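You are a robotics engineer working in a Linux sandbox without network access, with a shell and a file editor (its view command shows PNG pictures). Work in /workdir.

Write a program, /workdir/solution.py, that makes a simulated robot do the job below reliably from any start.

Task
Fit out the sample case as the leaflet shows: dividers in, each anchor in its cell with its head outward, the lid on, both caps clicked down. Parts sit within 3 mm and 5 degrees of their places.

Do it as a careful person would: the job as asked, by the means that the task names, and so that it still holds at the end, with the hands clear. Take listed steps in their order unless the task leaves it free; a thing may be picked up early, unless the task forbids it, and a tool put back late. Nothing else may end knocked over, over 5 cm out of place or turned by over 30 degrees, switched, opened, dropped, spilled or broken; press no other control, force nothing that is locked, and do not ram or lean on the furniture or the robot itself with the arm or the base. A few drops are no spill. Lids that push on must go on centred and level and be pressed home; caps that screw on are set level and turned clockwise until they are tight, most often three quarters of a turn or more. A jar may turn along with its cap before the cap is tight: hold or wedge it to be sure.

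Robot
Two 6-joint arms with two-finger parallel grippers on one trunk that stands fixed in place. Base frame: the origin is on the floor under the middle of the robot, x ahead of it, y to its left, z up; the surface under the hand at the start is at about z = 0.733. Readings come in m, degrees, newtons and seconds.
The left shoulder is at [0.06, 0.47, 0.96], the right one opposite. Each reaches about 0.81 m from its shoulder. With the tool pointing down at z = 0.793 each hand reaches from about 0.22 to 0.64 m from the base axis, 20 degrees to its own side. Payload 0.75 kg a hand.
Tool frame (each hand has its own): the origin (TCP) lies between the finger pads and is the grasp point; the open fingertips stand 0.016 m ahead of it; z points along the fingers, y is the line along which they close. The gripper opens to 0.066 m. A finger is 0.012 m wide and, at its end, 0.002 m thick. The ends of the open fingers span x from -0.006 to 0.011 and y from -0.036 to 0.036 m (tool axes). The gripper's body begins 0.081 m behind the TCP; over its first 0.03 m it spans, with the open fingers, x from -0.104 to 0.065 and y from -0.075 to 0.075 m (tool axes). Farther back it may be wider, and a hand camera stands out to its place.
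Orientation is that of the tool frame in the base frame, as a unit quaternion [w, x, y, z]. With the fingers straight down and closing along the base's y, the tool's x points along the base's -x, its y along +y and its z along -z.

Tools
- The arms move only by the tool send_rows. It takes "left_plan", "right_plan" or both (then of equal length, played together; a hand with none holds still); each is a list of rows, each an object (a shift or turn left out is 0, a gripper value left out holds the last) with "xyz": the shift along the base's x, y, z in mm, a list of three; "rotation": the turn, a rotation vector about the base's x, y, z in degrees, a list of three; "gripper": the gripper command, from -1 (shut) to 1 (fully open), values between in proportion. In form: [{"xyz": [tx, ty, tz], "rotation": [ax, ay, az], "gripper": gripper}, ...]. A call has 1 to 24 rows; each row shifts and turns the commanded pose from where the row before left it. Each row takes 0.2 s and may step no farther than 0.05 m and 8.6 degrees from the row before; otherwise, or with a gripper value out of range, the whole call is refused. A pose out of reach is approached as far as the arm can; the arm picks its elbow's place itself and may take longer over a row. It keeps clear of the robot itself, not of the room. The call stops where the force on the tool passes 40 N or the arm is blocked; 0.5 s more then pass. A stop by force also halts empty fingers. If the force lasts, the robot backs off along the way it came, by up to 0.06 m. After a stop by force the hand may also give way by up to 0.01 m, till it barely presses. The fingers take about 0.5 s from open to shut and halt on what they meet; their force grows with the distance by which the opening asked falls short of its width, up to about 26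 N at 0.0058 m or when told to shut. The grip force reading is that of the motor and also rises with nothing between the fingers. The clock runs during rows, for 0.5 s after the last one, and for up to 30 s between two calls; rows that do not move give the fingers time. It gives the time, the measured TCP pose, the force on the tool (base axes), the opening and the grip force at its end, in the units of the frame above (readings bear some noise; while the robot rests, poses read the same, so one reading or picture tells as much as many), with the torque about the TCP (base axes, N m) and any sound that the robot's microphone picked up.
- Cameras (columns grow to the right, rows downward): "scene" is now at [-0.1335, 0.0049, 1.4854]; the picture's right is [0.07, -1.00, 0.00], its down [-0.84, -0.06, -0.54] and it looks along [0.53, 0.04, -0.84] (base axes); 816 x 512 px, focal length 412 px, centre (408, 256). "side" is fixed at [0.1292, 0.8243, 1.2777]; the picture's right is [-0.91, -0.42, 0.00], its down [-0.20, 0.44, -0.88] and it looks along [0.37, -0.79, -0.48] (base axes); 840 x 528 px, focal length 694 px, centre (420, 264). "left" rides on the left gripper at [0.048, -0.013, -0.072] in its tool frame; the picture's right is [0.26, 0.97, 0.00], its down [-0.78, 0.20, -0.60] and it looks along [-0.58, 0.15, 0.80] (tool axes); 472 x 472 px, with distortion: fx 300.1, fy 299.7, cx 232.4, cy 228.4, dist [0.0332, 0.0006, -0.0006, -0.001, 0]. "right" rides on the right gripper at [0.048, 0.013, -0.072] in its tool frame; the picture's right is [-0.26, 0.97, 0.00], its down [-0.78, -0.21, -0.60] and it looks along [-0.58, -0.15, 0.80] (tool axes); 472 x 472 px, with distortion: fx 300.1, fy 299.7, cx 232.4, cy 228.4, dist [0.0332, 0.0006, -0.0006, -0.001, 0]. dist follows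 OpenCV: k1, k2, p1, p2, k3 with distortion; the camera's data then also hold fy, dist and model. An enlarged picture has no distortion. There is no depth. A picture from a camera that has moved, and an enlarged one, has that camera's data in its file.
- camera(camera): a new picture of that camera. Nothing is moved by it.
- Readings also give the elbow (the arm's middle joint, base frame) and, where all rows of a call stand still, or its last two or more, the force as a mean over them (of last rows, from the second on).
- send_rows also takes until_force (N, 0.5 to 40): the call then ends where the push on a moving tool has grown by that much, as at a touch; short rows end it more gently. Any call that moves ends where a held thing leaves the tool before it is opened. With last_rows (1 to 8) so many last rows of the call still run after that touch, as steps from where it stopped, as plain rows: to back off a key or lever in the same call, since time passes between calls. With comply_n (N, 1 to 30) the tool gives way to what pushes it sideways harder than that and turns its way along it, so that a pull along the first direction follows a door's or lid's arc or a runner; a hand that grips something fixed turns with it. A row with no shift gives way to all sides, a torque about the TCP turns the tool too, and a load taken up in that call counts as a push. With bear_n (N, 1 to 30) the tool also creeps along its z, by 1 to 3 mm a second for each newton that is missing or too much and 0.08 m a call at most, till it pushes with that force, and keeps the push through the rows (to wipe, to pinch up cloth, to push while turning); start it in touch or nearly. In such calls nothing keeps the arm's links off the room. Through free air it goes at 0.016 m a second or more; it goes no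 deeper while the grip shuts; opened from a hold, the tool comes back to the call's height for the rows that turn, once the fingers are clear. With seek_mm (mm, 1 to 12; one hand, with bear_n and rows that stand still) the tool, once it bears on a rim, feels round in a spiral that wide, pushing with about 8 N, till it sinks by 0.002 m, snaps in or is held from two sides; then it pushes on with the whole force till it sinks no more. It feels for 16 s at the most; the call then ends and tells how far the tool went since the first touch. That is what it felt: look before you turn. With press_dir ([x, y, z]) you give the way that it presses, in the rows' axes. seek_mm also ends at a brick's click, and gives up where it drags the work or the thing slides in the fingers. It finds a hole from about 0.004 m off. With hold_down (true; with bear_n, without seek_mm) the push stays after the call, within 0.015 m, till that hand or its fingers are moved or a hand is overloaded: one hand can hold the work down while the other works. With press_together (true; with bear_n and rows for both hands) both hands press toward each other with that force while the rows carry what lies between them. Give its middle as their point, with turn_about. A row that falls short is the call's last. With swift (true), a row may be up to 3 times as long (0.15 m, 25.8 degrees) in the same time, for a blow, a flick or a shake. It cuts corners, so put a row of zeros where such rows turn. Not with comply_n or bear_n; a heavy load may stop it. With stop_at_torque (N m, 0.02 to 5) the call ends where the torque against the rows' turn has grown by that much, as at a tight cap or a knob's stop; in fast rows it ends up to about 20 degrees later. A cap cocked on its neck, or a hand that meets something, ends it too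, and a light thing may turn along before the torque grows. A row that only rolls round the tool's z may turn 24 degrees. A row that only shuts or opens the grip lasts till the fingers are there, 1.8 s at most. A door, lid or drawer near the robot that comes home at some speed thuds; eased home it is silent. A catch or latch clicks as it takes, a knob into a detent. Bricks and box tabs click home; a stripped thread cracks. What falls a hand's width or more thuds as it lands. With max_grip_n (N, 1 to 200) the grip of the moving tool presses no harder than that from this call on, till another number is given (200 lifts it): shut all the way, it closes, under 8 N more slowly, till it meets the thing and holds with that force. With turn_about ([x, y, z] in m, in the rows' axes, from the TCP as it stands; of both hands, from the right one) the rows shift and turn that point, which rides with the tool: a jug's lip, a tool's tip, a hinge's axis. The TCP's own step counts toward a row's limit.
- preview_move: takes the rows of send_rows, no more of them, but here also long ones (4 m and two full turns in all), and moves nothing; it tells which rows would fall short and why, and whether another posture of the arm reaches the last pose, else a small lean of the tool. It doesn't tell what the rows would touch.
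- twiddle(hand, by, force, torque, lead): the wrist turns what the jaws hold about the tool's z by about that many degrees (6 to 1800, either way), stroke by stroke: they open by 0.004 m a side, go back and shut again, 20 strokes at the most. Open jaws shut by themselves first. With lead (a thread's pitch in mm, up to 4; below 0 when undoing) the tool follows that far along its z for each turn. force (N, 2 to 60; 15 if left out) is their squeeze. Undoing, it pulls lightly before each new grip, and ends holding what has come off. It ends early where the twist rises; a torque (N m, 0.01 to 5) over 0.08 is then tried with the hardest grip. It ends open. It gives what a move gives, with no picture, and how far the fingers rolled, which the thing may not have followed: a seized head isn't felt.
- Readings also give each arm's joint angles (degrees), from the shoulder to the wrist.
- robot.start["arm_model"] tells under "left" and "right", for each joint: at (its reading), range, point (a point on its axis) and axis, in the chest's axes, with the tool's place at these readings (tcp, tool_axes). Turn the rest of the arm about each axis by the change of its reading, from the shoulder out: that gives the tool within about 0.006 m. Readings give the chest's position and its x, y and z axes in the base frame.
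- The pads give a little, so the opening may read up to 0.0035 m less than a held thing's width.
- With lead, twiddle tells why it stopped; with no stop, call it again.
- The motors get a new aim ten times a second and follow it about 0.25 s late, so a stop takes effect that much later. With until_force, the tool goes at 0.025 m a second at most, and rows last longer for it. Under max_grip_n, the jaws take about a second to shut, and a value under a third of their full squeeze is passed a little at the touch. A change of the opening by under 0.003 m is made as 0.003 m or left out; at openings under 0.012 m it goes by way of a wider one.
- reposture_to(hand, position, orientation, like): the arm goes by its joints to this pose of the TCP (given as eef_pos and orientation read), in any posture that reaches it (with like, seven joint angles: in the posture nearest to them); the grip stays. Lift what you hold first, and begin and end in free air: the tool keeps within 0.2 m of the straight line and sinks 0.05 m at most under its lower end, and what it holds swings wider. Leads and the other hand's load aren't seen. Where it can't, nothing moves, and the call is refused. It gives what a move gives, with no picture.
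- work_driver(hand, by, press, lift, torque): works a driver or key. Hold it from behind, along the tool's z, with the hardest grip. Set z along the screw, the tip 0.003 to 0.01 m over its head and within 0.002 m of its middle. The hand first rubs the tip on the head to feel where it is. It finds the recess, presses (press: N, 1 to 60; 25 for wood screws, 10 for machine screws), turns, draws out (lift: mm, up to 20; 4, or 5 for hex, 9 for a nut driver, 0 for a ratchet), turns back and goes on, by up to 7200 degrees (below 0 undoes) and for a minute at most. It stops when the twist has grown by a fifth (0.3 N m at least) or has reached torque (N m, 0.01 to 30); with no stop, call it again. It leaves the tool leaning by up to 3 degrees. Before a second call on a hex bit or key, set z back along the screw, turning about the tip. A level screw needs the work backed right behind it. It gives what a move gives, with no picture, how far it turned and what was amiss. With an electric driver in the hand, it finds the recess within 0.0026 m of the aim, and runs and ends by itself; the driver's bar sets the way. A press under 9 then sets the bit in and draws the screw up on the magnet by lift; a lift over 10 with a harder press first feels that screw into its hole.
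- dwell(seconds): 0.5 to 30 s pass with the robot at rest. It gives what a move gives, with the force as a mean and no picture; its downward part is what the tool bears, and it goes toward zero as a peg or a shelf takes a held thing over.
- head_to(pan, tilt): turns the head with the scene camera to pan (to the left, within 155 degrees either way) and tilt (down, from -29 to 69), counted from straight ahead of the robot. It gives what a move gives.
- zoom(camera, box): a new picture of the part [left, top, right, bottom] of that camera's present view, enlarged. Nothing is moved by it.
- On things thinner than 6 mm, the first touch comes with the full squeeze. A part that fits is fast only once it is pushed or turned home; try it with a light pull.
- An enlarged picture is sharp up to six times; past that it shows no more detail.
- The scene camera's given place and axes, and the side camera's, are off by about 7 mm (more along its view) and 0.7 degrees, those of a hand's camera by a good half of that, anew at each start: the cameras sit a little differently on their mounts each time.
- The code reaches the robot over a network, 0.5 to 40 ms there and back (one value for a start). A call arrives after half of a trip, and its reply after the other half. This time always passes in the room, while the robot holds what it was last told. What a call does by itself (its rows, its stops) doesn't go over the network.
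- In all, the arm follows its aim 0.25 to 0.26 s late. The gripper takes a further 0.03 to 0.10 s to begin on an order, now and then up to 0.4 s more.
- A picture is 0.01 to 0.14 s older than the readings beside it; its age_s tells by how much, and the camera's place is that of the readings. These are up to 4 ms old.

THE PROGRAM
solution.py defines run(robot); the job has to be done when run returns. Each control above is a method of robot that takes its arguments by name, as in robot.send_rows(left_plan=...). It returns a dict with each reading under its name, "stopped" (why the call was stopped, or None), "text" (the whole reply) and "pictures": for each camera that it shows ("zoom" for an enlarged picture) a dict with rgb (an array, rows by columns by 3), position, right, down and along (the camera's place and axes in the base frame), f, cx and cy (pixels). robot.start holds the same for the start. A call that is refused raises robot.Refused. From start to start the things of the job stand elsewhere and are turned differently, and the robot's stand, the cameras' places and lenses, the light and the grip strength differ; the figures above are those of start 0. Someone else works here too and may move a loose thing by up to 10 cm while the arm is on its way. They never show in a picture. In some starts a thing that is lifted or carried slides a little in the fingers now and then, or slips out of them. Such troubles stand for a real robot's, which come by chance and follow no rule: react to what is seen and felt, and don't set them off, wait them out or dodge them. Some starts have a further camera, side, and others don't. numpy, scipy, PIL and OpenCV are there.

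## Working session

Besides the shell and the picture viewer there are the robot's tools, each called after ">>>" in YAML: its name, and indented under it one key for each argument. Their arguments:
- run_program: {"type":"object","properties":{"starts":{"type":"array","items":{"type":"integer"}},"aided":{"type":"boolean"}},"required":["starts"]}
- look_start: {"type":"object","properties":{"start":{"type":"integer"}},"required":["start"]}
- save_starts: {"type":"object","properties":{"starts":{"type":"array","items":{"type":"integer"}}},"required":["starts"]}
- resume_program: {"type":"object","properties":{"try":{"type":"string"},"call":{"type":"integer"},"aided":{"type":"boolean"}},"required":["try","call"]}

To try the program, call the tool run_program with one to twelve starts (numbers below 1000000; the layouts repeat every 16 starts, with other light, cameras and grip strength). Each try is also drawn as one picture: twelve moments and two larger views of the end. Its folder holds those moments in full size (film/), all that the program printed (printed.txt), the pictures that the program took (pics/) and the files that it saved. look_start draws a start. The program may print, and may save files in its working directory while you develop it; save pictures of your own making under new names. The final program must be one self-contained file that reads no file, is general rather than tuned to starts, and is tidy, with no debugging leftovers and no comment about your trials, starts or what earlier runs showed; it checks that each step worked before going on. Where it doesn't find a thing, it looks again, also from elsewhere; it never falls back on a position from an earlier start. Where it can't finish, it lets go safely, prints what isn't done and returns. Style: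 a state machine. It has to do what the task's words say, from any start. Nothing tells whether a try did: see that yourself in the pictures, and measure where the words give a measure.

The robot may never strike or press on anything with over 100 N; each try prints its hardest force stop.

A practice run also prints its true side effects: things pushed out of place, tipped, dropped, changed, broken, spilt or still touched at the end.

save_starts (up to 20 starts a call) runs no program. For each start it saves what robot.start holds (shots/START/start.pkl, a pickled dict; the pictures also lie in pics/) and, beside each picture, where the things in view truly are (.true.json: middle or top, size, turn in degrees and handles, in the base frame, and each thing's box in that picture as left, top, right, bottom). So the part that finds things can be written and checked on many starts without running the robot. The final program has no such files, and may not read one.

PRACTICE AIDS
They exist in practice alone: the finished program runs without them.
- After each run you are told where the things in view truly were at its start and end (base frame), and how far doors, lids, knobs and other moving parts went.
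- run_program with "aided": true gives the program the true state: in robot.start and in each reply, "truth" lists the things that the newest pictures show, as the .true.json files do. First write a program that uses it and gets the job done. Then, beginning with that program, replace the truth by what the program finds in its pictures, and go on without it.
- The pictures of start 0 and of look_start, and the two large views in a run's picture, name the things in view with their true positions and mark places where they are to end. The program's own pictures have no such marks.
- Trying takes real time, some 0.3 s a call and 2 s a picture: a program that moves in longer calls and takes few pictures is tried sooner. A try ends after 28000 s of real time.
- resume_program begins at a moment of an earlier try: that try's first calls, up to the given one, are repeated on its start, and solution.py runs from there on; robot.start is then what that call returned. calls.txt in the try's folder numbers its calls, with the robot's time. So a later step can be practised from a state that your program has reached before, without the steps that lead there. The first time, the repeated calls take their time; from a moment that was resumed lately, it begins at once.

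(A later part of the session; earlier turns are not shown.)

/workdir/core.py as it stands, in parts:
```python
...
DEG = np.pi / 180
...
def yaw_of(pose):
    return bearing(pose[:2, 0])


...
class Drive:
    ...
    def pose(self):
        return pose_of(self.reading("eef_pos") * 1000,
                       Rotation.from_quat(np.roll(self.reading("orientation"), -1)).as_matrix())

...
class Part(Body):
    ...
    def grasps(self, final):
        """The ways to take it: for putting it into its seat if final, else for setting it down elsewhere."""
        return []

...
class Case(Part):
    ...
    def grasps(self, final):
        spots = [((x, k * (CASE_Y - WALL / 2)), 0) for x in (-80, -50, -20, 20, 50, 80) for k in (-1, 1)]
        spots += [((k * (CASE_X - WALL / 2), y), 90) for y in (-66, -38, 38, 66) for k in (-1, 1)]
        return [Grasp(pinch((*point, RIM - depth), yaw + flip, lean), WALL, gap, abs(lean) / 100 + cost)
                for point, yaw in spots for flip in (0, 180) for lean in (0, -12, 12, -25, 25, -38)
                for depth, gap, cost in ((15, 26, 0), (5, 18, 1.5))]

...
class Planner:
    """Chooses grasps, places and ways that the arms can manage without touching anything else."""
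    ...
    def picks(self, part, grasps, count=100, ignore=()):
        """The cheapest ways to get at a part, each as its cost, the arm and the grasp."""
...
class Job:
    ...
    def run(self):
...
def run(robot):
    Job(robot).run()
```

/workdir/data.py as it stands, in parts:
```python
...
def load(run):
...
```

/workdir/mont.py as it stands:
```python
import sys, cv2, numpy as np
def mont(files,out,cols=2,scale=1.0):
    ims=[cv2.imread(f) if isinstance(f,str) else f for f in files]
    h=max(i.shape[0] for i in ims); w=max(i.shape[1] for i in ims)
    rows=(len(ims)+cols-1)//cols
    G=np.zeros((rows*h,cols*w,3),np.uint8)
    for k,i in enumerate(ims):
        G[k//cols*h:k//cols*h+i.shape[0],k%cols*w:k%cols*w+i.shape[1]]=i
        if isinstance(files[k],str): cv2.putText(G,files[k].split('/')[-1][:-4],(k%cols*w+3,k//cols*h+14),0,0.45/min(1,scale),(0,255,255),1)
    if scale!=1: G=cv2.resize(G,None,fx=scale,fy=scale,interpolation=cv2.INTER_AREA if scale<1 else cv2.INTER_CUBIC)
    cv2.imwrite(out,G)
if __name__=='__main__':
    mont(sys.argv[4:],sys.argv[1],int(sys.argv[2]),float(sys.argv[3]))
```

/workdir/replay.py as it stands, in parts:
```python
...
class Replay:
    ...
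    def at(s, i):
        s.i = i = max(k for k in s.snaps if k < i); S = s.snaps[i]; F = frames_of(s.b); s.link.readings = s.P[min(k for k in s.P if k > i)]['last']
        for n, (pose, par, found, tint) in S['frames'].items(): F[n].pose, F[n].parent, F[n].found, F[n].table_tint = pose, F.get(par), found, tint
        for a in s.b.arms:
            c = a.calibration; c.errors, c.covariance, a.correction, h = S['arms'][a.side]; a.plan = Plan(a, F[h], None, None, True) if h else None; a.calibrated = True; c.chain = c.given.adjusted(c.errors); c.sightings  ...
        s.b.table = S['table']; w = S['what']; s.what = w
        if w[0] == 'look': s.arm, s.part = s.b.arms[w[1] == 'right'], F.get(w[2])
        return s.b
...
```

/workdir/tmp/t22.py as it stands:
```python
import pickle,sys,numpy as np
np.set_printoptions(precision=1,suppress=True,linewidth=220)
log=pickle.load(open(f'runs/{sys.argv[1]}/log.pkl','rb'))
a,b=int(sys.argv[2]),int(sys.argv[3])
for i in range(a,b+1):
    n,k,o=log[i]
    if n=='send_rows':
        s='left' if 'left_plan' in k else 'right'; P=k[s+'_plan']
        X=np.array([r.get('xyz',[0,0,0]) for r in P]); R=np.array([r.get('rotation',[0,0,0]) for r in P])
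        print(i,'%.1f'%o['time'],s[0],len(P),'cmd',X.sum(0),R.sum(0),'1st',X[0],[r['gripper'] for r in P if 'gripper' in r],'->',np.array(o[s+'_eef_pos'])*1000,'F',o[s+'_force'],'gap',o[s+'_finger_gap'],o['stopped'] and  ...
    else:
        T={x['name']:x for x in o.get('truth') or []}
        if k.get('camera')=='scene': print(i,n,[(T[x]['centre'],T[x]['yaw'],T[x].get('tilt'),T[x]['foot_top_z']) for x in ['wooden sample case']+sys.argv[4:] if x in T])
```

```bash
cd /workdir && awk '$1>=1364 || $1+0==0' runs/024_start4/printed.txt | cut -c1-170 | head -70; ls runs/024_start4 | head -20
```

```text
1364 1909 look l silver hook anchor 0.91 0.89 0.86 0.99 0.96 0.70 dh [ 0.2  0.1 -0.2 -0.  -0.1 -0.1]
1364 1909 X roll ax1 v0 silver hoo l lean 0 gap 0.0 want 0.0: 4.5(-0.4 6.5) 1.8(-0.2 0.0) -1.3(-2.5 -0.5) -0.3(-2.0 -0.3) end [-2. -1.] case 0.0
1365 1913   go [352.  75.  82.] miss [ 0.2 -0.5 -1.3 -0.1 -0.   0. ]
1367 1922   go [386. 140. 290.] miss [0.4 0.8 0.2 0.1 0.1 0.2]
1370 1922 INSPECT x [ 0.4  1.4 -0.1  0.5 -0.5  2.  -2.1  0.2  0.4  0.4] y [ 0.6  0.8 -0.8  0.6  0.4  0.3 -1.   1.   0.2  0. ] not seated ['lid', 'first cap', 'second cap'
1370 1922    TRUE x [-1.   1.  -0.5  0.5  0.5  2.  -2.  -0.5  0.5  1.5] y [ 1.   1.8 -1.   1.   1.   1.  -0.8  2.   1.   1. ]
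1370 1922 SEAT lid right [36.  0.]
1371 1932   go [290. 520. 300.] miss [-1.  -0.9  3.   0.2 -0.4 -0.2]
1372 1934   go [ 289. -519.  299.] miss [ 0.4  0.5  3.1 -0.1 -0.6  0.2]
1373 1939   go [ 706. -381.   53.] miss [ 0.1  0.9  2.2  0.1  0.  -0.3]
1375 1939 look r lid 0.83 0.94 0.00 0.83 0.94 0.00 dh [-0.4  0.1 -0.1  0.   0.1  0.1]
1376 1942   go [ 705. -379.   21.] miss [ 2.5 -0.6  2.3 -0.1 -0.1 -0.1]
1377 1943   go [ 705. -379.   21.] miss [ 1.4  0.1  1.9 -0.3  0.1 -0.2]
1378 1944   go [ 705. -379.   21.] miss [-1.6  0.4 -3.2  0.   0.4 -0.2]
1379 1946   go [ 705. -379.   21.] miss [-1.3  0.3 -3.  -0.   0.3 -0. ]
1381 1946 look r lid 0.92 0.91 0.00 0.92 0.91 0.00 dh [-0.3  0.6  1.5 -0.5  0.7 -0.2]
1382 1947   go [ 705. -379.   21.] miss [-1.2  1.6 -2.6  0.  -0.   0.4]
1383 1949   go [ 705. -379.   21.] miss [-1.1  0.7 -0.9 -0.2  0.2  0. ]
1384 1950   go [ 705. -379.   21.] miss [ 0.1  0.7 -0.4 -0.3 -0.1  0. ]
1386 1950 look r lid 0.94 0.91 0.00 0.94 0.91 0.00 dh [-0.2 -0.1  0.7 -0.2 -0.  -0. ]
1387 1952   gap 0 -> 59.7 33.2
1388 1953   go [ 705. -378.   46.] miss [-3.5 -0.7 -9.7 -0.1  0.9 -0.2]
1389 1956   go [ 701. -379.  184.] miss [ -1.9  -0.2 -11.1   0.    0.9  -0.2]
1392 1970   go [386.  18.  83.] miss [ 0.1 -1.   0.1 -0.2  0.4 -0. ]
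Setback: the lid is not where it was.
1396 1978   go [387.  18. 115.] miss [ 0.4 -1.7 -5.5 -0.7  0.9  0.2]
1398 1988   go [ 290. -520.  300.] miss [ 0.9  0.7 -1.2  0.1  0.5 -0.1]
1407 1988 INSPECT x [ 0.7  1.5  0.1  0.6  0.3  1.7 -2.   0.4  0.7  0.5] y [ 3.3 -4.8  4.1 -4.8 -2.9 -4.4  4.1  2.4  2.2  2.7] not seated ['lid', 'first cap', 'second cap'
1407 1988    TRUE x [ 0.8  1.   0.2  0.5  0.2  3.1 -1.3  0.7  0.6  0.6] y [ 5.2 -3.4  5.4 -4.  -1.4 -4.2  5.1  2.8  3.5  3.1]
1407 1988 SURVEY missing [] case [367.  52.] 81 True 82.0
1407 1988 SLIDE left [ 28. -92.  43.] 11 [(367.0, 52.0, 81), (377.0, 40.0, 91)]
1408 2002   go [289. 520. 302.] miss [ 0.2 -0.4 -2.1 -0.   0.5  0.1]
1410 2012   go [462.  66.  75.] miss [-1.3  1.3 -1.   0.2  0.2 -0.1]
1413 2012 look l case 0.94 0.90 0.80 0.97 0.88 0.83 dh [-0.3 -0.5 -0.3  0.7  0.  -0. ]
1414 2018   go [463.  66.  43.] miss [ 0.1 -0.3  0.9  0.2 -0.1 -0.1]
1415 2019   go [463.  66.  43.] miss [-1.  -0.1 -0.9 -0.   0.   0.1]
1416 2020   go [463.  66.  43.] miss [ 0.6  0.1 -0.2  0.2 -0.3 -0.1]
1419 2020 look l case 0.93 0.90 0.79 0.97 0.87 0.83 dh [-0.2  0.5  0.  -0.   0.2 -0. ]
1420 2025   gap 0 -> 7.6 32.4
1421 2026   go [463.  67.  42.] miss [-0.5 -0.4 -0.   0.   0.1 -0.5]
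1423 2028   go [464.  68.  42.] miss [-1.6 -1.5 -0.   0.1 -0.2 -0.7]
1425 2029   go [466.  69.  42.] miss [-3.5 -2.7 -0.2 -0.1 -0.4 -1.5]
1427 2031   go [467.  71.  42.] miss [-5.7 -4.5 -0.1  0.2 -0.2 -1.7]
1429 2032   go [462.  67.  42.] miss [ 0.  -0.1  0.  -0.1 -0.1 -0.5]
1430 2034   gap 18 -> 18.2 0.0
1431 2036   go [461.  67.  88.] miss [ 0.2 -0.4 -1.6  0.2  0.3 -0.1]
1434 2036 look l case 0.92 0.82 0.75 0.97 0.89 0.82 dh [ 0.6 -0.6 -0.1 -0.2  0.2  0.1]
1436 2050   go [290. 520. 300.] miss [-0.1 -0.6  1.   0.3 -0.4  0.1]
1445 2050 INSPECT x [ 0.5  1.5 -0.   0.5  0.4  1.  -2.1  0.2  0.6  0.9] y [-0.6 -4.5  4.6 -4.4 -2.7 -3.9  4.7 -4.3  0.1  1.4] not seated ['lid', 'first cap', 'second cap'
1445 2050    TRUE x [ 0.5  1.   0.2  0.5  0.3  3.1 -1.1 -0.4 -0.   0.9] y [ 0.1 -3.4  5.4 -4.  -2.4 -4.2  4.1 -4.4  0.4  1.2]
1445 2050 SURVEY missing [] case [367.  52.] 81 True 82.0
1445 2050 SLIDE left [ 28. -92.  43.] 11 [(367.0, 52.0, 81), (377.0, 40.0, 91)]
1446 2059   go [288. 521. 301.] miss [ 0.2 -0.6  1.2  0.1 -0.3 -0.1]
1448 2069   go [463.  66.  75.] miss [ 0.1 -0.  -0.7  0.  -0.4  0.1]
1451 2069 look l case 0.94 0.90 0.81 0.98 0.89 0.84 dh [-0.  -0.2  0.   0.3 -0.1 -0.2]
1452 2075   go [463.  66.  43.] miss [ 0.2 -0.  -0.9  0.  -0.1  0.2]
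1453 2076   go [463.  66.  43.] miss [ 0.7 -0.8  0.7  0.  -0.1  0.1]
1454 2077   go [463.  66.  43.] miss [ 0.2 -0.   0.1  0.  -0.1  0.1]
1457 2077 look l case 0.93 0.89 0.80 0.98 0.88 0.85 dh [-0.2  0.5  0.1 -0.2 -0.1  0.1]
1458 2082   gap 0 -> 7.6 33.0
1459 2083   go [464.  67.  43.] miss [-0.7 -0.4 -0.   0.   0.  -0.7]
1461 2084   go [465.  67.  43.] miss [-2.4 -1.1 -0.  -0.  -0.  -1.1]
1463 2086   go [467.  69.  43.] miss [-4.4 -2.4 -0.1  0.   0.1 -1.7]
1465 2087   go [469.  70.  43.] miss [-7.  -4.2 -0.   0.1  0.1 -1.7]
1467 2089   go [462.  66.  43.] miss [ 0.   0.1 -0.   0.  -0.2 -0.3]
1468 2090   gap 18 -> 18.2 0.0
1469 2092   go [461.  67.  87.] miss [-0.7  0.  -2.3  0.1  0.2 -0. ]
1472 2092 look l case 0.92 0.89 0.81 0.97 0.88 0.83 dh [ 0.3 -0.1 -0.3 -0.   0.2 -0. ]
1474 2106   go [290. 520. 300.] miss [-0.6 -0.5  0.7  0.1 -0.4 -0. ]
1483 2106 INSPECT x [ 0.5  1.6  0.   0.5  0.5  0.8 -2.3  0.3  0.6  0.8] y [-0.6 -4.5  4.6 -4.4 -2.7 -3.9  4.8 -4.4  0.1  1.3] not seated ['lid', 'first cap', 'second cap'
calls.txt
film
film.png
log.pkl
o0031.jpg
o0035.jpg
o0039.jpg
o0046.jpg
o0050.jpg
o0054.jpg
o0070.jpg
o0075.jpg
o0081.jpg
o0086.jpg
o0090.jpg
o0093.jpg
o0096.jpg
o0102.jpg
o0107.jpg
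o0114.jpg
```

```bash
cd /workdir && ls runs/024_start4/o13[89]* runs/024_start4/o14[0-1]*; ./py tmp/t22.py 024_start4 1386 1398; ls runs/024_start3/o02[4-9]* runs/024_start3/o03[0-4]*; ./py tmp/t22.py 024_start3 256 276 "red cross divider"
```

```text
runs/024_start4/o1381.jpg
runs/024_start4/o1386.jpg
runs/024_start4/o1413.jpg
runs/024_start4/o1419.jpg
1386 zoom [([0.375, 0.031, 0.746], 90.0, 0, [0.721, 0.771])]
1387 1951.5 r 2 cmd [0 0 0] [0 0 0] 1st [0 0 0] [-1.0] -> [ 698.2 -387.3  737.5] F [9.6, 3.1, -2.0] gap 0.0597 None
1388 1953.4 r 7 cmd [-3.5  2.3 21.9] [-0.1  0.6  0.5] 1st [-2.6  2.1 -0.5] [] -> [ 694.5 -387.6  752.7] F [16.4, 4.4, -12.1] gap 0.0597 None
1389 1956.0 r 9 cmd [ -5.8  -1.2 142.5] [0.7 0.4 0.4] 1st [-3.9  2.  -2.6] [] -> [ 692.2 -385.1  888.4] F [2.3, 1.7, -9.3] gap 0.0597 None
1390 1961.4 r 24 cmd [-143.5  177.8  -15.8] [ 73.5  14.5 -85.1] 1st [ -4.3   2.5 -15.6] [] -> [ 554.1 -213.   887.9] F [13.9, 6.3, -6.6] gap 0.0597 None
1391 1966.7 r 24 cmd [-149.7  196.     1.3] [ 45.4  69.  -96.8] 1st [-5.3  6.7  0.1] [] -> [403.7 -20.3 900. ] F [-8.4, -9.3, -2.1] gap 0.0604 None
1392 1970.4 r 16 cmd [ -27.6   34.  -101. ] [  3.   17.  -16.5] 1st [-5.6  7.2  0.5] [] -> [379.1  16.8 806.8] F [1.0, 0.6, 1.3] gap 0.0604 None
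1394 zoom [([0.356, 0.052, 0.746], 82.0, 0, [0.721, 0.771])]
1396 1977.8 r 7 cmd [ 4.8  4.2 50.5] [ 0.6 -1.2 -0.5] 1st [ 7.   3.6 22.1] [] -> [380.1  15.3 832.6] F [4.3, 3.9, -8.7] gap 0.0604 None
1397 1983.2 r 24 cmd [ -56.7 -290.1  108.2] [-25.3 -48.1  73.7] 1st [ 4.1 -4.6  5.3] [] -> [ 326.4 -264.   964.2] F [7.0, 6.0, -1.9] gap 0.0604 None
1398 1988.0 r 21 cmd [ -40.3 -255.3   51.1] [-22.1  -7.3  72.6] 1st [ -4.2 -21.5   4. ] [] -> [ 283.8 -517.4 1018.5] F [-4.7, 2.3, -5.8] gap 0.0604 None
runs/024_start3/o0244.jpg
runs/024_start3/o0251.jpg
runs/024_start3/o0256.jpg
runs/024_start3/o0260.jpg
runs/024_start3/o0264.jpg
runs/024_start3/o0268.jpg
runs/024_start3/o0276.jpg
runs/024_start3/o0282.jpg
runs/024_start3/o0285.jpg
runs/024_start3/o0288.jpg
runs/024_start3/o0295.jpg
runs/024_start3/o0302.jpg
runs/024_start3/o0309.jpg
runs/024_start3/o0316.jpg
257 333.7 r 9 cmd [ -3.2  -1.7 -14.3] [-0.8 -0.1  0.7] 1st [-0.  -1.4 -2.7] [] -> [351.5  22.3 799.9] F [-0.9, -3.0, 2.2] gap 0.002 None
259 zoom [([0.354, 0.025, 0.762], -91.0, 0, [0.737, 0.787]), ([0.351, 0.023, 0.783], -1.0, 4, [0.762, 0.804])]
261 336.6 r 6 cmd [-0.1 -0.1 -6.1] [ 0.  -0.5 -0.6] 1st [ 2.8 -1.2  6.3] [] -> [352.3  23.5 796.2] F [-0.6, -0.7, 5.0] gap 0.002 None
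263 zoom [([0.354, 0.025, 0.762], -91.0, 0, [0.737, 0.787]), ([0.352, 0.025, 0.779], -1.0, 5, [0.756, 0.802])]
265 340.8 r 13 cmd [ -0.3   0.5 -20.4] [-0.1 -1.4 -0.1] 1st [3.5 0.1 9.2] [] -> [353.4  25.1 788.5] F [3.7, 3.5, 18.2] gap 0.002 None
267 zoom [([0.354, 0.025, 0.762], -91.0, 0, [0.737, 0.787]), ([0.353, 0.026, 0.772], -1.0, 10, [0.742, 0.802])]
269 343.4 r 5 cmd [ 1.4 -2.8  7. ] [-0.2  0.5 -0.2] 1st [ 3.9 -0.2 15.2] [] -> [353.5  25.1 788.5] F [-5.1, -8.7, 8.9] gap 0.002 None
270 344.5 r 3 cmd [ 3.8  4.8 14.7] [ 1.4 -1.1 -0.3] 1st [2.1 3.2 9.2] [] -> [353.2  24.8 788.5] F [-0.5, -1.8, -0.3] gap 0.002 None
271 345.4 r 2 cmd [0.8 0.8 2.8] [ 0.2 -0.2  0. ] 1st [0.8 0.8 2.8] [] -> [353.5  25.2 790.5] F [-2.3, -2.9, -0.6] gap 0.002 None
272 346.6 r 2 cmd [0 0 0] [0 0 0] 1st [0 0 0] [-0.5151515151515151] -> [353.9  25.6 790.4] F [-1.6, -3.6, -0.7] gap 0.0161 None
273 348.5 r 7 cmd [ 1.6  2.1 41.4] [ 0.8 -0.6 -0.5] 1st [ 2.2  3.3 14.2] [] -> [353.8  24.8 817.6] F [-0.5, -0.8, -5.0] gap 0.0161 None
275 zoom [([0.354, 0.025, 0.762], -91.0, 0, [0.737, 0.787]), ([0.353, 0.026, 0.772], -2.0, 10, [0.742, 0.802])]
```

```bash
cd /workdir && cat src/60_arm.py
```

```text
# ----------------------------------------------------------------------------------------------- arms

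PINCH = shift(5.4, 0, FINGERTIP)  # the point between the fingertips, in the tool's frame
FIRST_GAIN = 0.9  # the share of a miss that is made up for while the commanded pose is known only roughly


class Setback(Exception):
    """A step has not worked out."""


class Link:
    """The robot's controls, its latest readings, and how many clicks it has heard."""

    def __init__(self, robot):
        self.robot, self.readings, self.clicks = robot, robot.start, 0

    def act(self, control, **arguments):
        try:
            self.readings = getattr(self.robot, control)(**arguments)
        except self.robot.Refused as refusal:
            raise Setback(f"{control} was refused: {refusal}") from refusal
        self.clicks += any(sound in str(self.readings.get("heard")) for sound in ("snap", "click"))
        return self.readings

    def picture(self, camera, part=None):
        """A picture without distortion of a camera's whole view, or of a part of it."""
        height, width = self.robot.start["pictures"][camera]["rgb"].shape[:2]
        return self.robot.zoom(camera=camera, box=part or [0, 0, width, height])["pictures"]["zoom"]


class Drive:
    """Takes an arm's joints to given angles in spite of their sag and friction."""

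    FRICTION = np.array([0.23, 0.71, 0.41, 0.07, 0.06, 0.30]) * DEG
    STIFFNESS = np.array([43, 265, 227, 10, 37, 10]) * 1000  # N mm per radian

    def __init__(self, link, side):
        self.link, self.side, self.chain = link, side, Chain(link.robot.start, side)
        self.command, self.gain = self.command_for(self.joints()), FIRST_GAIN

    def reading(self, name):
        return np.array(self.link.readings[f"{self.side}_{name}"])

    def pose(self):
        return pose_of(self.reading("eef_pos") * 1000,
                       Rotation.from_quat(np.roll(self.reading("orientation"), -1)).as_matrix())

    def joints(self):
        return self.chain.refine(self.pose(), self.reading("joint angles")[JOINTS] * DEG)

    def command_for(self, joints, heading=0.0):
        """The pose to ask for so that the joints, coming along with the given signs, stop at these angles."""
        pose, rates = self.chain.forward(joints)
        hand = WRIST_BEHIND * np.cross(rates[3:].T, pose[:3, 2])[:, 2] / 300
        wrist = rates[2] / 300 - hand
        sag = [0, 0.833 * wrist[1] - 0.342 * wrist[2] + 0.103 * hand[1] - 0.175,
               0.601 * wrist[2] + 0.442 * hand[2] + 0.06, 0.74 * hand[3], 0, 0]
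        return self.chain.forward(joints + np.array(sag) * DEG + heading * self.FRICTION)[0]

    def rows_to(self, command):
        step, self.command = difference(command, self.command), command
        count = int(max(norm(step[:3]) / 48, norm(step[3:]) / (8.4 * DEG))) + 1
        return [{"xyz": (step[:3] / count).tolist(), "rotation": (step[3:] / count / DEG).tolist()}
                for _ in range(count)]

    def rows_along(self, path):
        reached, heading, rows = self.joints(), np.zeros(6), []
        for joints in path:
            moving = np.abs(joints - reached) > 0.03 * DEG
            heading, reached = np.where(moving, np.sign(joints - reached), heading), np.where(moving, joints, reached)
            rows += self.rows_to(self.command_for(joints, heading))
        return rows

    def send(self, rows, **options):
        """Plays the rows. Where they end early, the commanded pose is known only roughly afterwards."""
        for first in range(0, len(rows), 24):
            reply = self.link.act("send_rows", **{f"{self.side}_plan": rows[first:first + 24]}, **options)
            reason = reply["stopped"] or ("out of reach" if "out of reach" in reply["text"] else None)
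            if reason:
                self.command, self.gain = self.pose(), FIRST_GAIN
                raise Setback(f"the {self.side} arm stopped: {reason}")

    def trim(self, wanted):
        """Learns from the miss at the end of a move through free air."""
        miss = difference(self.pose(), self.chain.forward(wanted)[0])
        limit = spread(16, 16, 16, 3, 3, 3) * self.gain ** 2
        self.command = moved(self.command, np.clip(miss * self.gain, -limit, limit))
        self.gain = max(0.25, self.gain * 0.7)


class Arm:
    """An arm with its hand and camera, steered in the table's frame."""

    def __init__(self, link, side):
        self.link, self.side, self.sign = link, side, 1 if side == "left" else -1
        self.drive = Drive(link, side)
        self.calibration, self.correction = Calibration(self.drive.chain), np.zeros(6)
        self.hand, self.forearm = Body("hand", palm_shape()), Body("forearm", forearm_shape())
        self.fingers = [Body("finger", finger_shape(k, UNKNOWN, 1.0), parent=self.hand) for k in (-1, 1)]
        self.bodies = [self.hand, self.forearm] + self.fingers
        picture = link.picture(side)
        self.camera = Camera(side, picture, inverse(self.drive.pose()) @ given_pose(picture), self.hand)
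        self.plan, self.grip, self.calibrated = None, Frame(PINCH, self.hand), False
        self.update()

    @property
    def chain(self):
        return self.calibration.chain

    @property
    def gap(self):
        return float(self.drive.reading("finger_gap")) * 1000

    @property
    def held(self):
        return self.plan.part if self.plan else None

    def feels(self, width):
        """Whether the shut fingers have stopped on something that wide."""
        return max(0.8, width - 4.5) < self.gap < width + 2

    def pinches(self):
        return self.gap > 0.8 and self.drive.reading("finger_force") > 5

    def update(self):
        self.hand.pose = moved(self.chain.forward(self.drive.joints())[0], self.correction)
        for k, finger in zip((-1, 1), self.fingers):
            finger.pose = shift(y=k * self.gap / 2)
        wrist = wrist_of(self.hand.pose)
        back = unit(self.drive.reading("elbow") * 1000 - USUAL_TABLE_HEIGHT * UP - wrist)
        self.forearm.pose = shift(*wrist) @ turn(z=bearing(back)) @ turn(y=-np.arcsin(back[2]))

    def seen_at(self, covariance):
        """Takes over the hand's pose as just fitted, with its covariance in the hand's axes."""
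        joints, axes = self.drive.joints(), block_diag(self.hand.pose[:3, :3], self.hand.pose[:3, :3])
        self.calibration.learn(joints, self.hand.pose, axes @ covariance @ axes.T)
        self.correction = difference(self.hand.pose, self.chain.forward(joints)[0])

    def view(self, points=None):
        """The whole view of the hand's camera, or a close-up of some points."""
        return View(self.camera, self.link.picture(self.side, None if points is None else self.camera.box_around(points)))

    def within_reach(self, pose):
        """The pose, drawn toward the shoulder if the arm would have to stretch out for it."""
        inward = unit((self.chain.shoulder - wrist_of(pose)) * [1, 1, 0])
        return shift(*inward * max(0, self.chain.stretch(pose) - 594)) @ pose

    def path(self, goals, pace, start=None):
        """Joint angles, one set for each row, on straight lines through the goals, slowing down at each."""
        path = [self.drive.joints() if start is None else self.chain.solve(start)]
        for goal in (moved(goal, -self.correction) for goal in goals):
            first, last = path[-1], self.chain.solve(goal)
            origin = self.chain.forward(first)[0]
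            way = difference(goal, origin)
            count = int(max(norm(way[:3]) / pace, max(norm(way[3:]), abs(last - first)[5]) / (5.5 * DEG))) + 2
            for share in (1 - np.cos(np.pi * np.arange(1, count) / count)) / 2:
                joints = first + (last - first) * share
                pose = pose_of(origin[:3, 3] + way[:3] * share, self.chain.forward(joints)[0][:3, :3])
                path.append(self.chain.solve(pose) if self.chain.stretch(pose) < 595 else joints)
            path.append(last)
        return path[1:]

    def go(self, *goals, gap=None, pace=28, free=True):
        """Moves the hand through the goals, by about pace mm a row. free tells that it will touch nothing."""
        path = self.path(goals, pace)
        rows = self.drive.rows_along(path) + [{}, {}]
        if gap is not None:
            rows[0]["gripper"] = 2 * gap / FULL_GAP - 1
        self.play(rows)
        if free:
            self.drive.trim(path[-1])

    def is_at(self, goal, points, tolerance):
        """Whether points of the hand's frame are within the tolerance (level, upright) of their places at the goal."""
        miss = apply(self.hand.pose, points) - apply(goal, points)
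        return np.linalg.norm(miss[:, :2], axis=1).max() < tolerance[0] and np.abs(miss[:, 2]).max() < tolerance[1]

    def settle(self, goal, points, tolerance):
        """Goes to a goal nearby, with a few more tries if the readings show a miss."""
        for _ in range(4):
            self.go(goal, pace=6)
            if self.is_at(goal, points, tolerance):
                break

    def press(self, force):
        """Presses straight down with the fingertips, by about force N, and eases off."""
        joints = self.drive.joints()
        pose, rates = self.drive.chain.forward(joints)
        give = rates.T @ np.r_[-UP, np.cross(pose[:3, :3] @ PINCH[:3, 3], -UP)] / Drive.STIFFNESS
        forces = np.linspace(0, force, int(force / 2.5) + 2)
        for stroke, heading in ((forces, np.sign(give)), (forces[::-2], 0.0), ([0], 0.0)):
            self.play([row for step in stroke
                       for row in self.drive.rows_to(self.drive.command_for(joints + give * step, heading))] + [{}])

    def hold(self, plan):
        """From now on the plan's part moves with the hand, by way of the grip, in which it may slide."""
        self.plan, self.grip.pose = plan, PINCH
        plan.part.place(plan.part.world(), self.grip)

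    def rise(self, height):
        goal = self.within_reach(raised(self.hand.pose, height))
        self.go(goal, pace=8, free=False)
        if goal[2, 3] - self.hand.pose[2, 3] > max(12, 0.4 * height):
            raise Setback(f"the {self.side} hand does not come free")

    def set_gap(self, gap):
        self.play([{"gripper": 2 * gap / FULL_GAP - 1}, {}])

    def play(self, rows, **options):
        try:
            self.drive.send(rows, **options)
        finally:
            self.update()

    def park_pose(self):
        """Out of the way, with the camera looking across the table between the open fingers."""
        return shift(290, self.sign * 520, 300) @ downward(self.sign * 108 * DEG)

    def find_camera(self):
        """Measures where the camera sits on the hand, from how it sees the fingers."""
        fingers = [Body("finger", finger_shape(k, BLACK), shift(y=k * self.gap / 2), self.hand) for k in (-1, 1)]
        view, given, results = self.view(), self.camera.pose, []
        for offset in sorted(itertools.product((0, -11, 11, -22, 22), (0, -11, 11, -22, 22), (0, -14, 14)), key=norm):
            self.camera.pose = given @ shift(*offset)
            Fit([view], fingers, fingers, {self.camera: spread(8, 8, 8)}, 12)
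            fit = Fit([view], fingers, fingers, {self.camera: spread(5, 5, 5, 0.3, 0.3, 0.3)}, 4)
            results.append((fit.share(), self.camera.pose))
            if fit.share() > 0.7:
                break
        share, pose = max(results, key=first)
        self.camera.pose = pose if share > 0.4 else given
        return share > 0.4
```

```bash
cd /workdir && cat replay.py | head -60; ls runs/024_start4/pics | grep -E "^(13[89]|14[0-1])" | head; ls runs/024_start4/pics | tail -3; cat dev.py
```

```text
"""Replay(run).at(i): bench as it was before the look whose last picture is log entry i"""
from core import *; import core, data, pickle, copy
exec(open('/workdir/dev.py').read().split('def tpose')[0]); exec('def frames_of' + open('/workdir/dev.py').read().split('def frames_of')[1].split('def snap')[0])
class Replay:
    class Refused(Exception): pass
    def __init__(s, run):
        s.log, P = data.load(run); s.P = {o['i']: o for o in P}; s.start = dict(s.log[0][2]); s.start['pictures'] = {c: dict(p, rgb=np.zeros(p['shape'])) for c, p in s.start['pictures'].items()}
        s.snaps = {i: o['snap'][-1] for i, (n, k, o) in enumerate(s.log) if 'snap' in o}; s.i = 0
        s.link = Link(s); s.b = b = Bench(s.link, [Arm(s.link, k) for k in ('left', 'right')])
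    def head_to(s, **k): return s.start
    def zoom(s, camera, box):
        s.i = min(i for i in s.P if i > s.i and s.P[i]['cam'] == camera); return dict(pictures={'zoom': data.pic(s.P[s.i])})
    def at(s, i):
        s.i = i = max(k for k in s.snaps if k < i); S = s.snaps[i]; F = frames_of(s.b); s.link.readings = s.P[min(k for k in s.P if k > i)]['last']
        for n, (pose, par, found, tint) in S['frames'].items(): F[n].pose, F[n].parent, F[n].found, F[n].table_tint = pose, F.get(par), found, tint
        for a in s.b.arms:
            c = a.calibration; c.errors, c.covariance, a.correction, h = S['arms'][a.side]; a.plan = Plan(a, F[h], None, None, True) if h else None; a.calibrated = True; c.chain = c.given.adjusted(c.errors); c.sightings = []
        s.b.table = S['table']; w = S['what']; s.what = w
        if w[0] == 'look': s.arm, s.part = s.b.arms[w[1] == 'right'], F.get(w[2])
        return s.b
    def look(s, i): s.at(i); return s.b.look(s.arm, s.part, *s.what[3], **s.what[4])
1380_zoom.json
1380_zoom.png
1382_zoom.json
1382_zoom.png
1383_zoom.json
1383_zoom.png
1384_zoom.json
1384_zoom.png
1386_zoom.json
1386_zoom.png
998_zoom.png
999_zoom.json
999_zoom.png

# ------------------------------------------------------------------------------- development only
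import pickle as _pk, time as _time, traceback as _tb, sys as _sys
np.set_printoptions(precision=2, suppress=True, linewidth=220)
U = spread(1, 1, 1, 1, 1, 1)
class Log:
    def __init__(s, robot):
        s.r = robot; s.log = [('start', {}, s.strip(robot.start))]; s.start = robot.start; s.Refused = robot.Refused; s.last = robot.start; s.tag = ''; s.truth = {}; s.note(robot.start)
    def note(s, r):
        T = r.get('truth') or []
        for t in T:
            if 'white' not in t['name']: s.truth[t['name']] = t
        s.whites = [t for t in T if 'white' in t['name']] or getattr(s, 'whites', [])
    def strip(s, r):
        o = {k: v for k, v in r.items() if k != 'pictures'}
        o['pictures'] = {c: {**{k: v for k, v in p.items() if k != 'rgb'}, 'shape': p['rgb'].shape} for c, p in r.get('pictures', {}).items()}
        return o
    def __getattr__(s, n):
        def f(**k):
            t = _time.time()
            r = getattr(s.r, n)(**k)
            o = s.strip(r); o['wall'] = _time.time() - t; o['tag'] = s.tag
            s.log.append((n, k, o))
            if 'left_eef_pos' in r: s.last = r
            if r.get('pictures'): s.note(r)
            for l in r['text'].split('\n'):
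                if 'sound' in l.lower() or 'heard' in l.lower(): say('   SOUND', l)
            if r.get('stopped'): say('   STOPPED', r['stopped'])
            return r
        return f
    def save(s): _pk.dump(s.log, open('log.pkl', 'wb'))
def say(*a): print('%4d %4.0f' % (len(RB.log) - 1, RB.last['time']), *a)
def overlay(fit, name):
    ims = []
    for view in dict.fromkeys(o.view for o in fit.outlines):
        im = np.uint8(np.clip(view.rgb[..., ::-1] * 1.25, 0, 255)).copy()
        for o in fit.outlines:
            if o.view is view:
                for p, m in zip(view.project(apply(o.body.world(), o.points)), o.misfit):
                    cv2.circle(im, (int(p[0] * 8), int(p[1] * 8)), 6, (0, 255, 0) if abs(m) < 1.5 else (255, 0, 255), -1, cv2.LINE_AA, 3)
        ims.append(cv2.copyMakeBorder(im, 0, 512 - len(im), 0, 0, cv2.BORDER_CONSTANT))
    if ims: cv2.imwrite('o%04d%s.jpg' % (len(RB.log) - 1, name), np.hstack(ims), [cv2.IMWRITE_JPEG_QUALITY, 80])
def tpose(t): return shift(*np.array(t['centre']) * 1000) @ turn(z=t['yaw'] * DEG)
def hook(cls, name, after=None, before=None):
    real = getattr(cls, name)
    def f(self, *a, **k):
        if before: before(self, *a, **k)
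        r = real(self, *a, **k)
        if after: after(self, r, *a, **k)
        return r
    setattr(cls, name, f)
def compare(bench):
    if not RB.truth: return
    P = [(a, RB.truth[a.name]) for a in bench.anchors if a.found and a.name in RB.truth]
    A = np.array([a.world()[:2, 3] for a, t in P]) @ [1, 1j]; B = np.array([t['centre'][:2] for a, t in P]) @ [1000, 1000j]
    r = np.sum((A - A.mean()) * np.conj(B - B.mean())); r /= abs(r)
    say('vs truth: mm', np.abs(A - A.mean() - (B - B.mean()) * r).round(1), 'deg', np.array([wrap(yaw_of(a.world()) - np.angle(r) - t['yaw'] * DEG) / DEG for a, t in P]).round(0))
_real_run = globals().get('run')
def run(robot):
    global RB
    RB = Log(robot); t = _time.time(); c = _time.process_time()
    try: (globals().get('main') or _real_run)(RB)
    except Exception: print('CRASH'); _tb.print_exc(file=_sys.stdout)
    say('END wall %.0f cpu %.0f' % (_time.time() - t, _time.process_time() - c))
    RB.save(); print('\n' * 3 + ' ' * 2500)
def frames_of(b):
    F = {p.name: p for p in b.parts}; F['scene'] = b.camera; F['platform'] = b.platform
    for a in b.arms: F.update({a.side + k: getattr(a, k) for k in ('hand', 'forearm', 'camera', 'grip')}); F.update({a.side + 'f%d' % i: f for i, f in enumerate(a.fingers)})
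    return F
def snap(b, *what):
    F = frames_of(b); N = {id(f): n for n, f in F.items()}
    RB.log[-1][2].setdefault('snap', []).append(dict(what=what, frames={n: (f.pose, N.get(id(f.parent)), getattr(f, 'found', None), getattr(f, 'table_tint', None)) for n, f in F.items()},
        arms={a.side: (a.calibration.errors, a.calibration.covariance, a.correction, N.get(id(a.held))) for a in b.arms}, table=b.table))
hook(Bench, 'look', before=lambda s, arm, part=None, *a, **k: snap(s, 'look', arm.side, part and part.name, a, k))
```

```bash
cd /workdir && cat > pics.py <<'E'
import sys,data,subprocess
log,P=data.load('runs/'+sys.argv[1]); P={o['i']:o for o in P}
k=[k for k in P[min(P)] if 'file' in k or 'path' in k][0]
fs=[P[int(i)][k] for i in sys.argv[4:] if int(i) in P]
subprocess.run(['./py','mont.py','tmp/m.png',sys.argv[2],sys.argv[3],*fs])
E
cat data.py | head -30; ./py pics.py 024_start4 3 1 1393 1394 1395
```

```text
import pickle, cv2, numpy as np, glob
def load(run):
    log=pickle.load(open(run+'/log.pkl','rb')); out=[]; last=log[0][2]
    for i,(n,k,o) in enumerate(log):
        if 'left_eef_pos' in o: last=o
        if i and o['pictures']:
            c,p=list(o['pictures'].items())[0]
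            out.append(dict(i=i,tag=o.get('tag'),cam=k['camera'],pic=p,kind=c,last=last,truth=o.get('truth')))
    files=[f for f in glob.glob(run+'/pics/*.png') if '/000_' not in f]
    files.sort(key=lambda f:int(f.split('/')[-1].split('_')[0]))
    assert len(files)==len(out),(len(files),len(out))
    for f,o in zip(files,out): o['file']=f
    return log,out
def pic(o):
    p=dict(o['pic']); p['rgb']=cv2.imread(o['file'])[...,::-1].copy(); return p
def proj(p,X):
    d=np.asarray(X)-p['position']*1000; z=d@p['along']
    return np.stack([p['cx']+p['f']*(d@p['right'])/z-.5,p['cy']+p['f']*(d@p['down'])/z-.5],-1)
def rect(p,O,a,b,xr,yr,s=8,grid=5,pj=None):
    xs=np.arange(xr[0]*s,xr[1]*s)/s; ys=np.arange(yr[1]*s,yr[0]*s,-1)/s
    X=O+xs[None,:,None]*a+ys[:,None,None]*b
    uv=(pj(X) if pj else proj(p,X)).astype(np.float32)
    im=cv2.remap(p['rgb'],uv[...,0],uv[...,1],cv2.INTER_CUBIC)[...,::-1].copy()
    im=np.uint8(np.clip(im*(120/np.median(im)),0,255)); ov=im.copy()
    for x in range(-300,300,grid):
        if xr[0]<=x<xr[1]:
            c=int((x-xr[0])*s); cv2.line(ov,(c,0),(c,im.shape[0]),(255,255,0),1)
            if x%(2*grid)==0: cv2.putText(im,str(x),(c+1,10),0,0.35,(0,0,255)); cv2.putText(ov,str(x),(c+1,10),0,0.35,(0,0,255))
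    for y in range(-300,300,grid):
        if yr[0]<y<=yr[1]:
```

View /workdir/tmp/m.png

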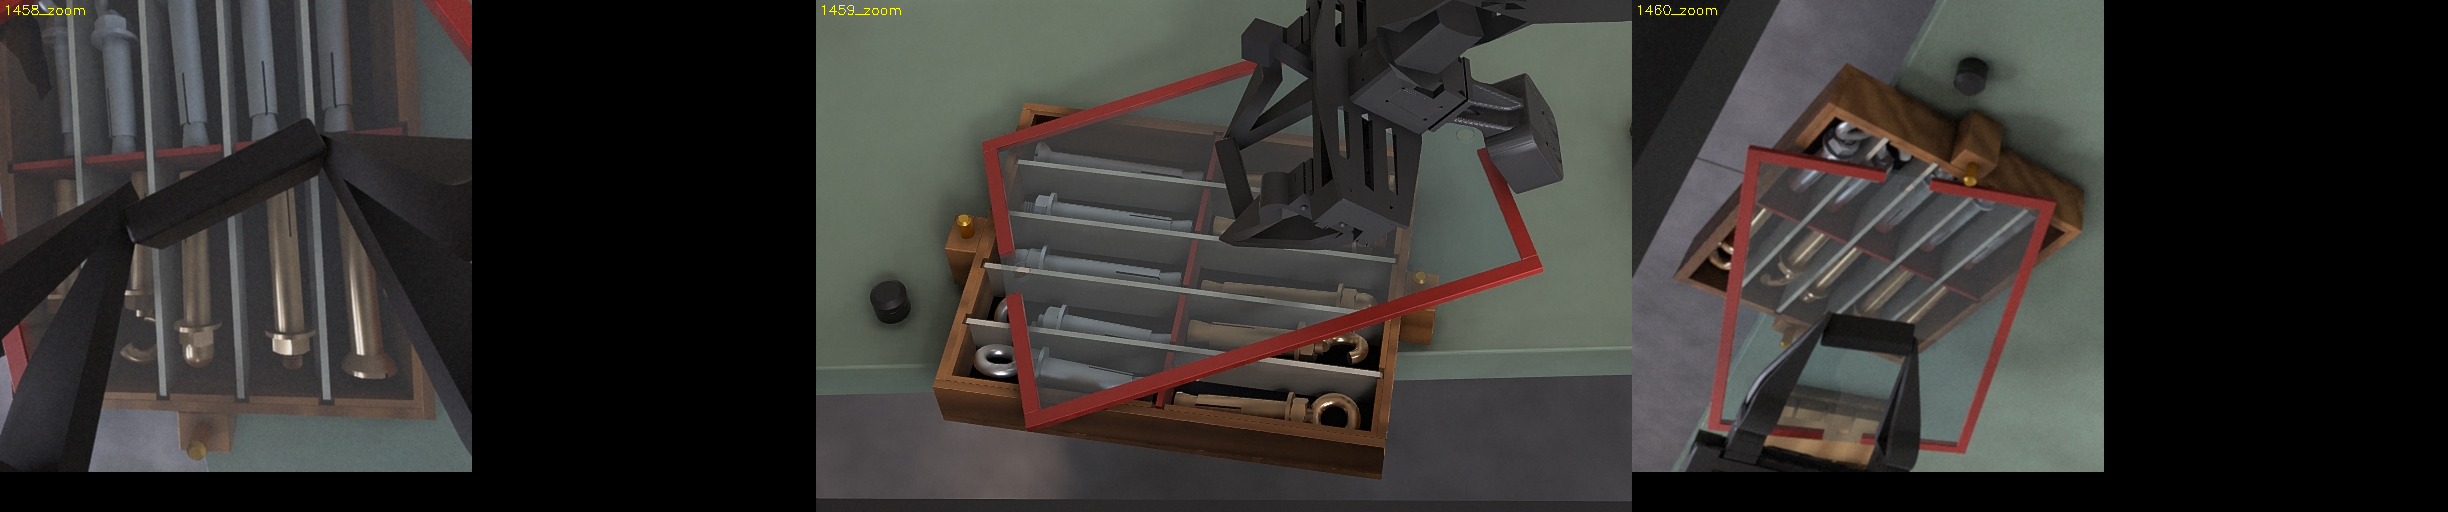

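```bash
cd /workdir && for d in runs/02[0-4]_start*; do echo "== $d"; awk '/SEAT lid|ASIDE lid/{p=1;n=0} /SEATED lid/{p=0} p&&(/SEAT|ASIDE|Setback|gap 0/||(/grip/&&n++<1))' $d/printed.txt | cut -c1-170 | head -8; done 2>/dev/null | head -130
```

```text
== runs/020_start1
 813 1032 SEAT lid right
 830 1059   gap 0 -> 11.6 29.7
    say('SEAT',x.name,pl.arm.side); W.seat(pl); used.append(pl.target[:3,3]); true_in_case(x); return pl
    raise Setback(f"the {part.name} is not where it was")
<run_path>.Setback: the case is not where it was
== runs/020_start3
== runs/020_start5
== runs/020_start6
 731  898 SEAT lid right
 745  921   gap 0 -> 11.5 25.9
 751  929 look r lid 0.25 0.73 0.66 0.50 0.94 0.89 dh [ 0.6  0.4 -0.2 -0.5  0.1  0.1] grip [-0.2  0.4 -0.8  0.1  0.5  0.3]
    say('SEAT',x.name,pl.arm.side); W.seat(pl); used.append(pl.target[:3,3]); true_in_case(x); return pl
    raise Setback(f"the {part.name} is not where it was")
<run_path>.Setback: the case is not where it was
== runs/022_start0
1287 1810 SEAT lid right [24.  0.]
1302 1836   gap 0 -> 11.6 25.6
1310 1853 look r lid 0.78 0.94 0.79 0.65 0.92 0.88 dh [-0.2  0.7  0.3 -0.9  0.4 -0.1] grip [ 0.5  0.9 -1.7 -0.2  1.1  0.3]
== runs/022_start2
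== runs/022_start3
1333 1877 SEAT lid right [24.  0.]
1346 1901   gap 0 -> 11.7 23.6
1355 1923 look r lid 0.82 0.95 0.81 0.71 0.94 0.86 dh [ 0.4  1.1 -0.1 -0.3  0.6  0. ] grip [ 0.2 -0.6 -1.2  0.1  1.2 -0.1]
== runs/022_start5
== runs/022_start7
== runs/022_start9
== runs/023_start10
 170  217 SEAT lid right [18.  0.]
 180  234   gap 0 -> 11.5 33.0
 187  242 look r lid 0.65 0.92 0.87 0.83 0.97 0.91 dh [-0.9 -0.5 -0.1 -0.6 -0.7  0.1] grip [-0.3  0.2  1.   0.4 -0.4  0.3]
 213  265 SEAT lid left [0. 0.]
 226  288   gap 0 -> 11.5 32.8
 233  293 look l lid 0.60 0.90 0.91 0.75 0.96 0.94 dh [-0.6 -0.3 -0.2  0.   0.1  0.2] grip [ 0.4 -0.3 -0.6 -0.   0.3  0.2]
 262  319 SEAT lid left [0. 0.]
 300  359   gap 0 -> 11.5 32.6
== runs/023_start3
 201  268 SEAT lid right [24.  0.]
 211  289   gap 0 -> 11.7 24.1
 221  311 look r lid 0.68 0.94 0.00 0.69 1.00 0.00 dh [-0.4 -0.3  0.3 -0.3  0.4 -0.2] grip [ 0.2  0.4 -1.1  0.5  0.8  0.1]
 249  334 SEAT lid left [0. 0.]
 289  383   gap 0 -> 11.7 24.3
Setback: the left hand does not come free.
 302  393 SEAT lid left [ 0. -0.]
 309  406 look l lid 0.40 0.93 0.86 0.66 0.94 0.81 dh [ 0.1 -1.  -1.   0.2 -0.6 -0.1] grip [-1.   0.2 -1.9 -0.   9.8 -0.2]
== runs/023_start4
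== runs/023_start8
 167  220 SEAT lid right [24.  0.]
 176  236   gap 0 -> 11.6 32.6
 183  244 look r lid 0.09 0.80 0.83 0.13 0.44 0.90 dh [ 1.3 -6.9 -2.9  0.1  0.1 -0.1] grip [-2.1  0.7 -5.2  0.1  0.9  0. ]
 215  289 SEAT lid left [0. 0.]
 228  311   gap 0 -> 11.6 33.5
 235  316 look l lid 0.56 0.96 0.00 0.44 0.99 0.00 dh [-0.9 -0.1  0.8  0.2  0.   0. ] grip [ 0.1  0.9 -0.7  0.3  0.3 -0.1]
 320  389 SEAT lid left [0. 0.]
 347  416   gap 0 -> 11.6 33.6
== runs/024_start1
1355 1794 SEAT lid right [24.  0.]
Setback: the lid is not where it was.
1378 1835 SEAT lid right [-24.   0.]
1399 1868   gap 0 -> 11.6 29.7
1405 1876 look r lid 0.88 0.93 0.80 0.61 0.99 0.79 dh [ 1.8  0.8  0.2 -0.2 -0.1  0. ] grip [ 1.4 -0.2 -1.4 -0.1 -0.1  0.1]
== runs/024_start11
1520 2062 SEAT lid right [24.  0.]
1532 2088   gap 0 -> 11.6 30.5
1538 2096 look r lid 0.83 0.93 0.82 0.71 0.93 0.90 dh [ 0.4  0.6 -1.  -0.1  0.7  0. ] grip [ 0.   0.3 -1.2  0.3  0.8  0. ]
== runs/024_start3
== runs/024_start4
1370 1922 SEAT lid right [36.  0.]
1387 1952   gap 0 -> 59.7 33.2
Setback: the lid is not where it was.
1420 2025   gap 0 -> 7.6 32.4
1458 2082   gap 0 -> 7.6 33.0
1494 2136   gap 0 -> 7.6 33.1
1534 2191   gap 0 -> 7.6 32.9
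1572 2244   gap 0 -> 7.6 33.0
== runs/024_start6
1327 1819 SEAT lid right [18.  0.]
1338 1843   gap 0 -> 11.5 26.2
1344 1851 look r lid 0.75 0.91 0.77 0.62 0.94 0.88 dh [-0.2 -0.   0.3 -0.3 -0.3  0.1] grip [-0.3  0.4  0.1  0.2  0.   0.2]
== runs/024_start7
1224 1716 SEAT lid right [18.  0.]
1242 1746   gap 0 -> 11.6 32.9
1248 1754 look r lid 0.88 0.89 0.80 0.74 0.93 0.95 dh [-0.4  0.9 -0.4  0.1  0.8  0.2] grip [ 0.2  0.7 -1.2  0.1  1.   0.3]
== runs/024_start8
1286 1726 SEAT lid right [18.  0.]
1295 1746   gap 0 -> 11.6 32.8
1301 1755 look r lid 0.83 0.93 0.82 0.69 0.93 0.88 dh [ 0.   0.1 -0.8  0.5  0.3 -0.2] grip [ 0.1  1.3 -1.3  0.1  1.1  0.1]
== runs/024_start9
1373 1875 SEAT lid right [24.  0.]
1386 1902   gap 0 -> 11.7 26.2
1394 1920 look r lid 0.86 0.94 0.81 0.70 0.96 0.82 dh [ 0.3  0.6  0.5 -0.7  0.6 -0.1] grip [ 0.2 -0.2 -1.   0.   1.   0.7]
```

```bash
cd /workdir && cat > tmp/t31.py <<'E'
from replay import *
import glob
for d in sorted(glob.glob('runs/02[24]_start*'))+['runs/023_start10']:
    R=Replay(d); k=[i for i in sorted(R.snaps) if i>70][0]; b=R.at(k+1); P=Planner(b)
    g=b.lid.grasps(True)
    print(d,b.lid.pose[:2,3].round(),round(yaw_of(b.lid.pose)/DEG)%180,'rack',b.rack.pose[:2,3].round(),[(round(c,1),a.side[0],round(np.arcsin(x.pose[2,0])/DEG),x.width) for w in (11.8,60) for c,a,x in P.picks(b.lid,[x for x in g if x.width==w],1)])
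E
./py tmp/t31.py; ./py pics.py 024_start4 3 0.8 1400 1401 1402 1403 1404 1399
```

```text
runs/022_start0 [ 642. -461.] 169 rack [ 349. -353.] [(0.8, 'r', 6, 11.8), (1.3, 'r', -18, 60.0)]
runs/022_start2 [ 569. -441.] 88 rack [ 376. -410.] [(0.0, 'r', 0, 11.8), (1.0, 'r', 0, 60.0)]
runs/022_start3 [ 630. -411.] 111 rack [ 373. -363.] [(0.3, 'r', -12, 11.8), (1.6, 'r', 6, 60.0)]
runs/022_start5 [ 564. -318.] 99 rack [ 365. -305.] [(0.0, 'r', 0, 11.8), (1.0, 'r', 0, 60.0)]
runs/022_start7 [ 537. -344.] 79 rack [ 305. -331.] [(0.0, 'r', 0, 11.8), (1.0, 'r', 0, 60.0)]
runs/022_start9 [ 624. -366.] 173 rack [ 346. -318.] [(0.6, 'r', 6, 11.8), (1.3, 'r', -12, 60.0)]
runs/024_start1 [ 613. -244.] 98 rack [ 394. -246.] [(0.4, 'r', -18, 11.8), (2.1, 'r', 12, 60.0)]
runs/024_start11 [ 604. -346.] 82 rack [ 395. -315.] [(0.2, 'r', -12, 11.8), (1.3, 'r', 6, 60.0)]
runs/024_start3 [ 630. -411.] 111 rack [ 373. -363.] [(0.3, 'r', -12, 11.8), (1.6, 'r', 6, 60.0)]
runs/024_start4 [ 716. -383.] 158 rack [ 450. -331.] [(1.8, 'r', 36, 60.0)]
runs/024_start6 [ 553. -251.] 92 rack [ 344. -240.] [(0.0, 'r', 0, 11.8), (1.1, 'r', 0, 60.0)]
runs/024_start7 [ 537. -344.] 79 rack [ 305. -331.] [(0.0, 'r', 0, 11.8), (1.0, 'r', 0, 60.0)]
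runs/024_start8 [ 564. -348.] 65 rack [ 326. -277.] [(0.0, 'r', 0, 11.8), (1.0, 'r', 0, 60.0)]
runs/024_start9 [ 622. -365.] 173 rack [ 345. -318.] [(0.6, 'r', 6, 11.8), (1.3, 'r', -12, 60.0)]
runs/023_start10 [ 525. -307.] 76 rack [ 310. -321.] [(0.0, 'r', 0, 11.8), (1.0, 'r', 0, 60.0)]
```

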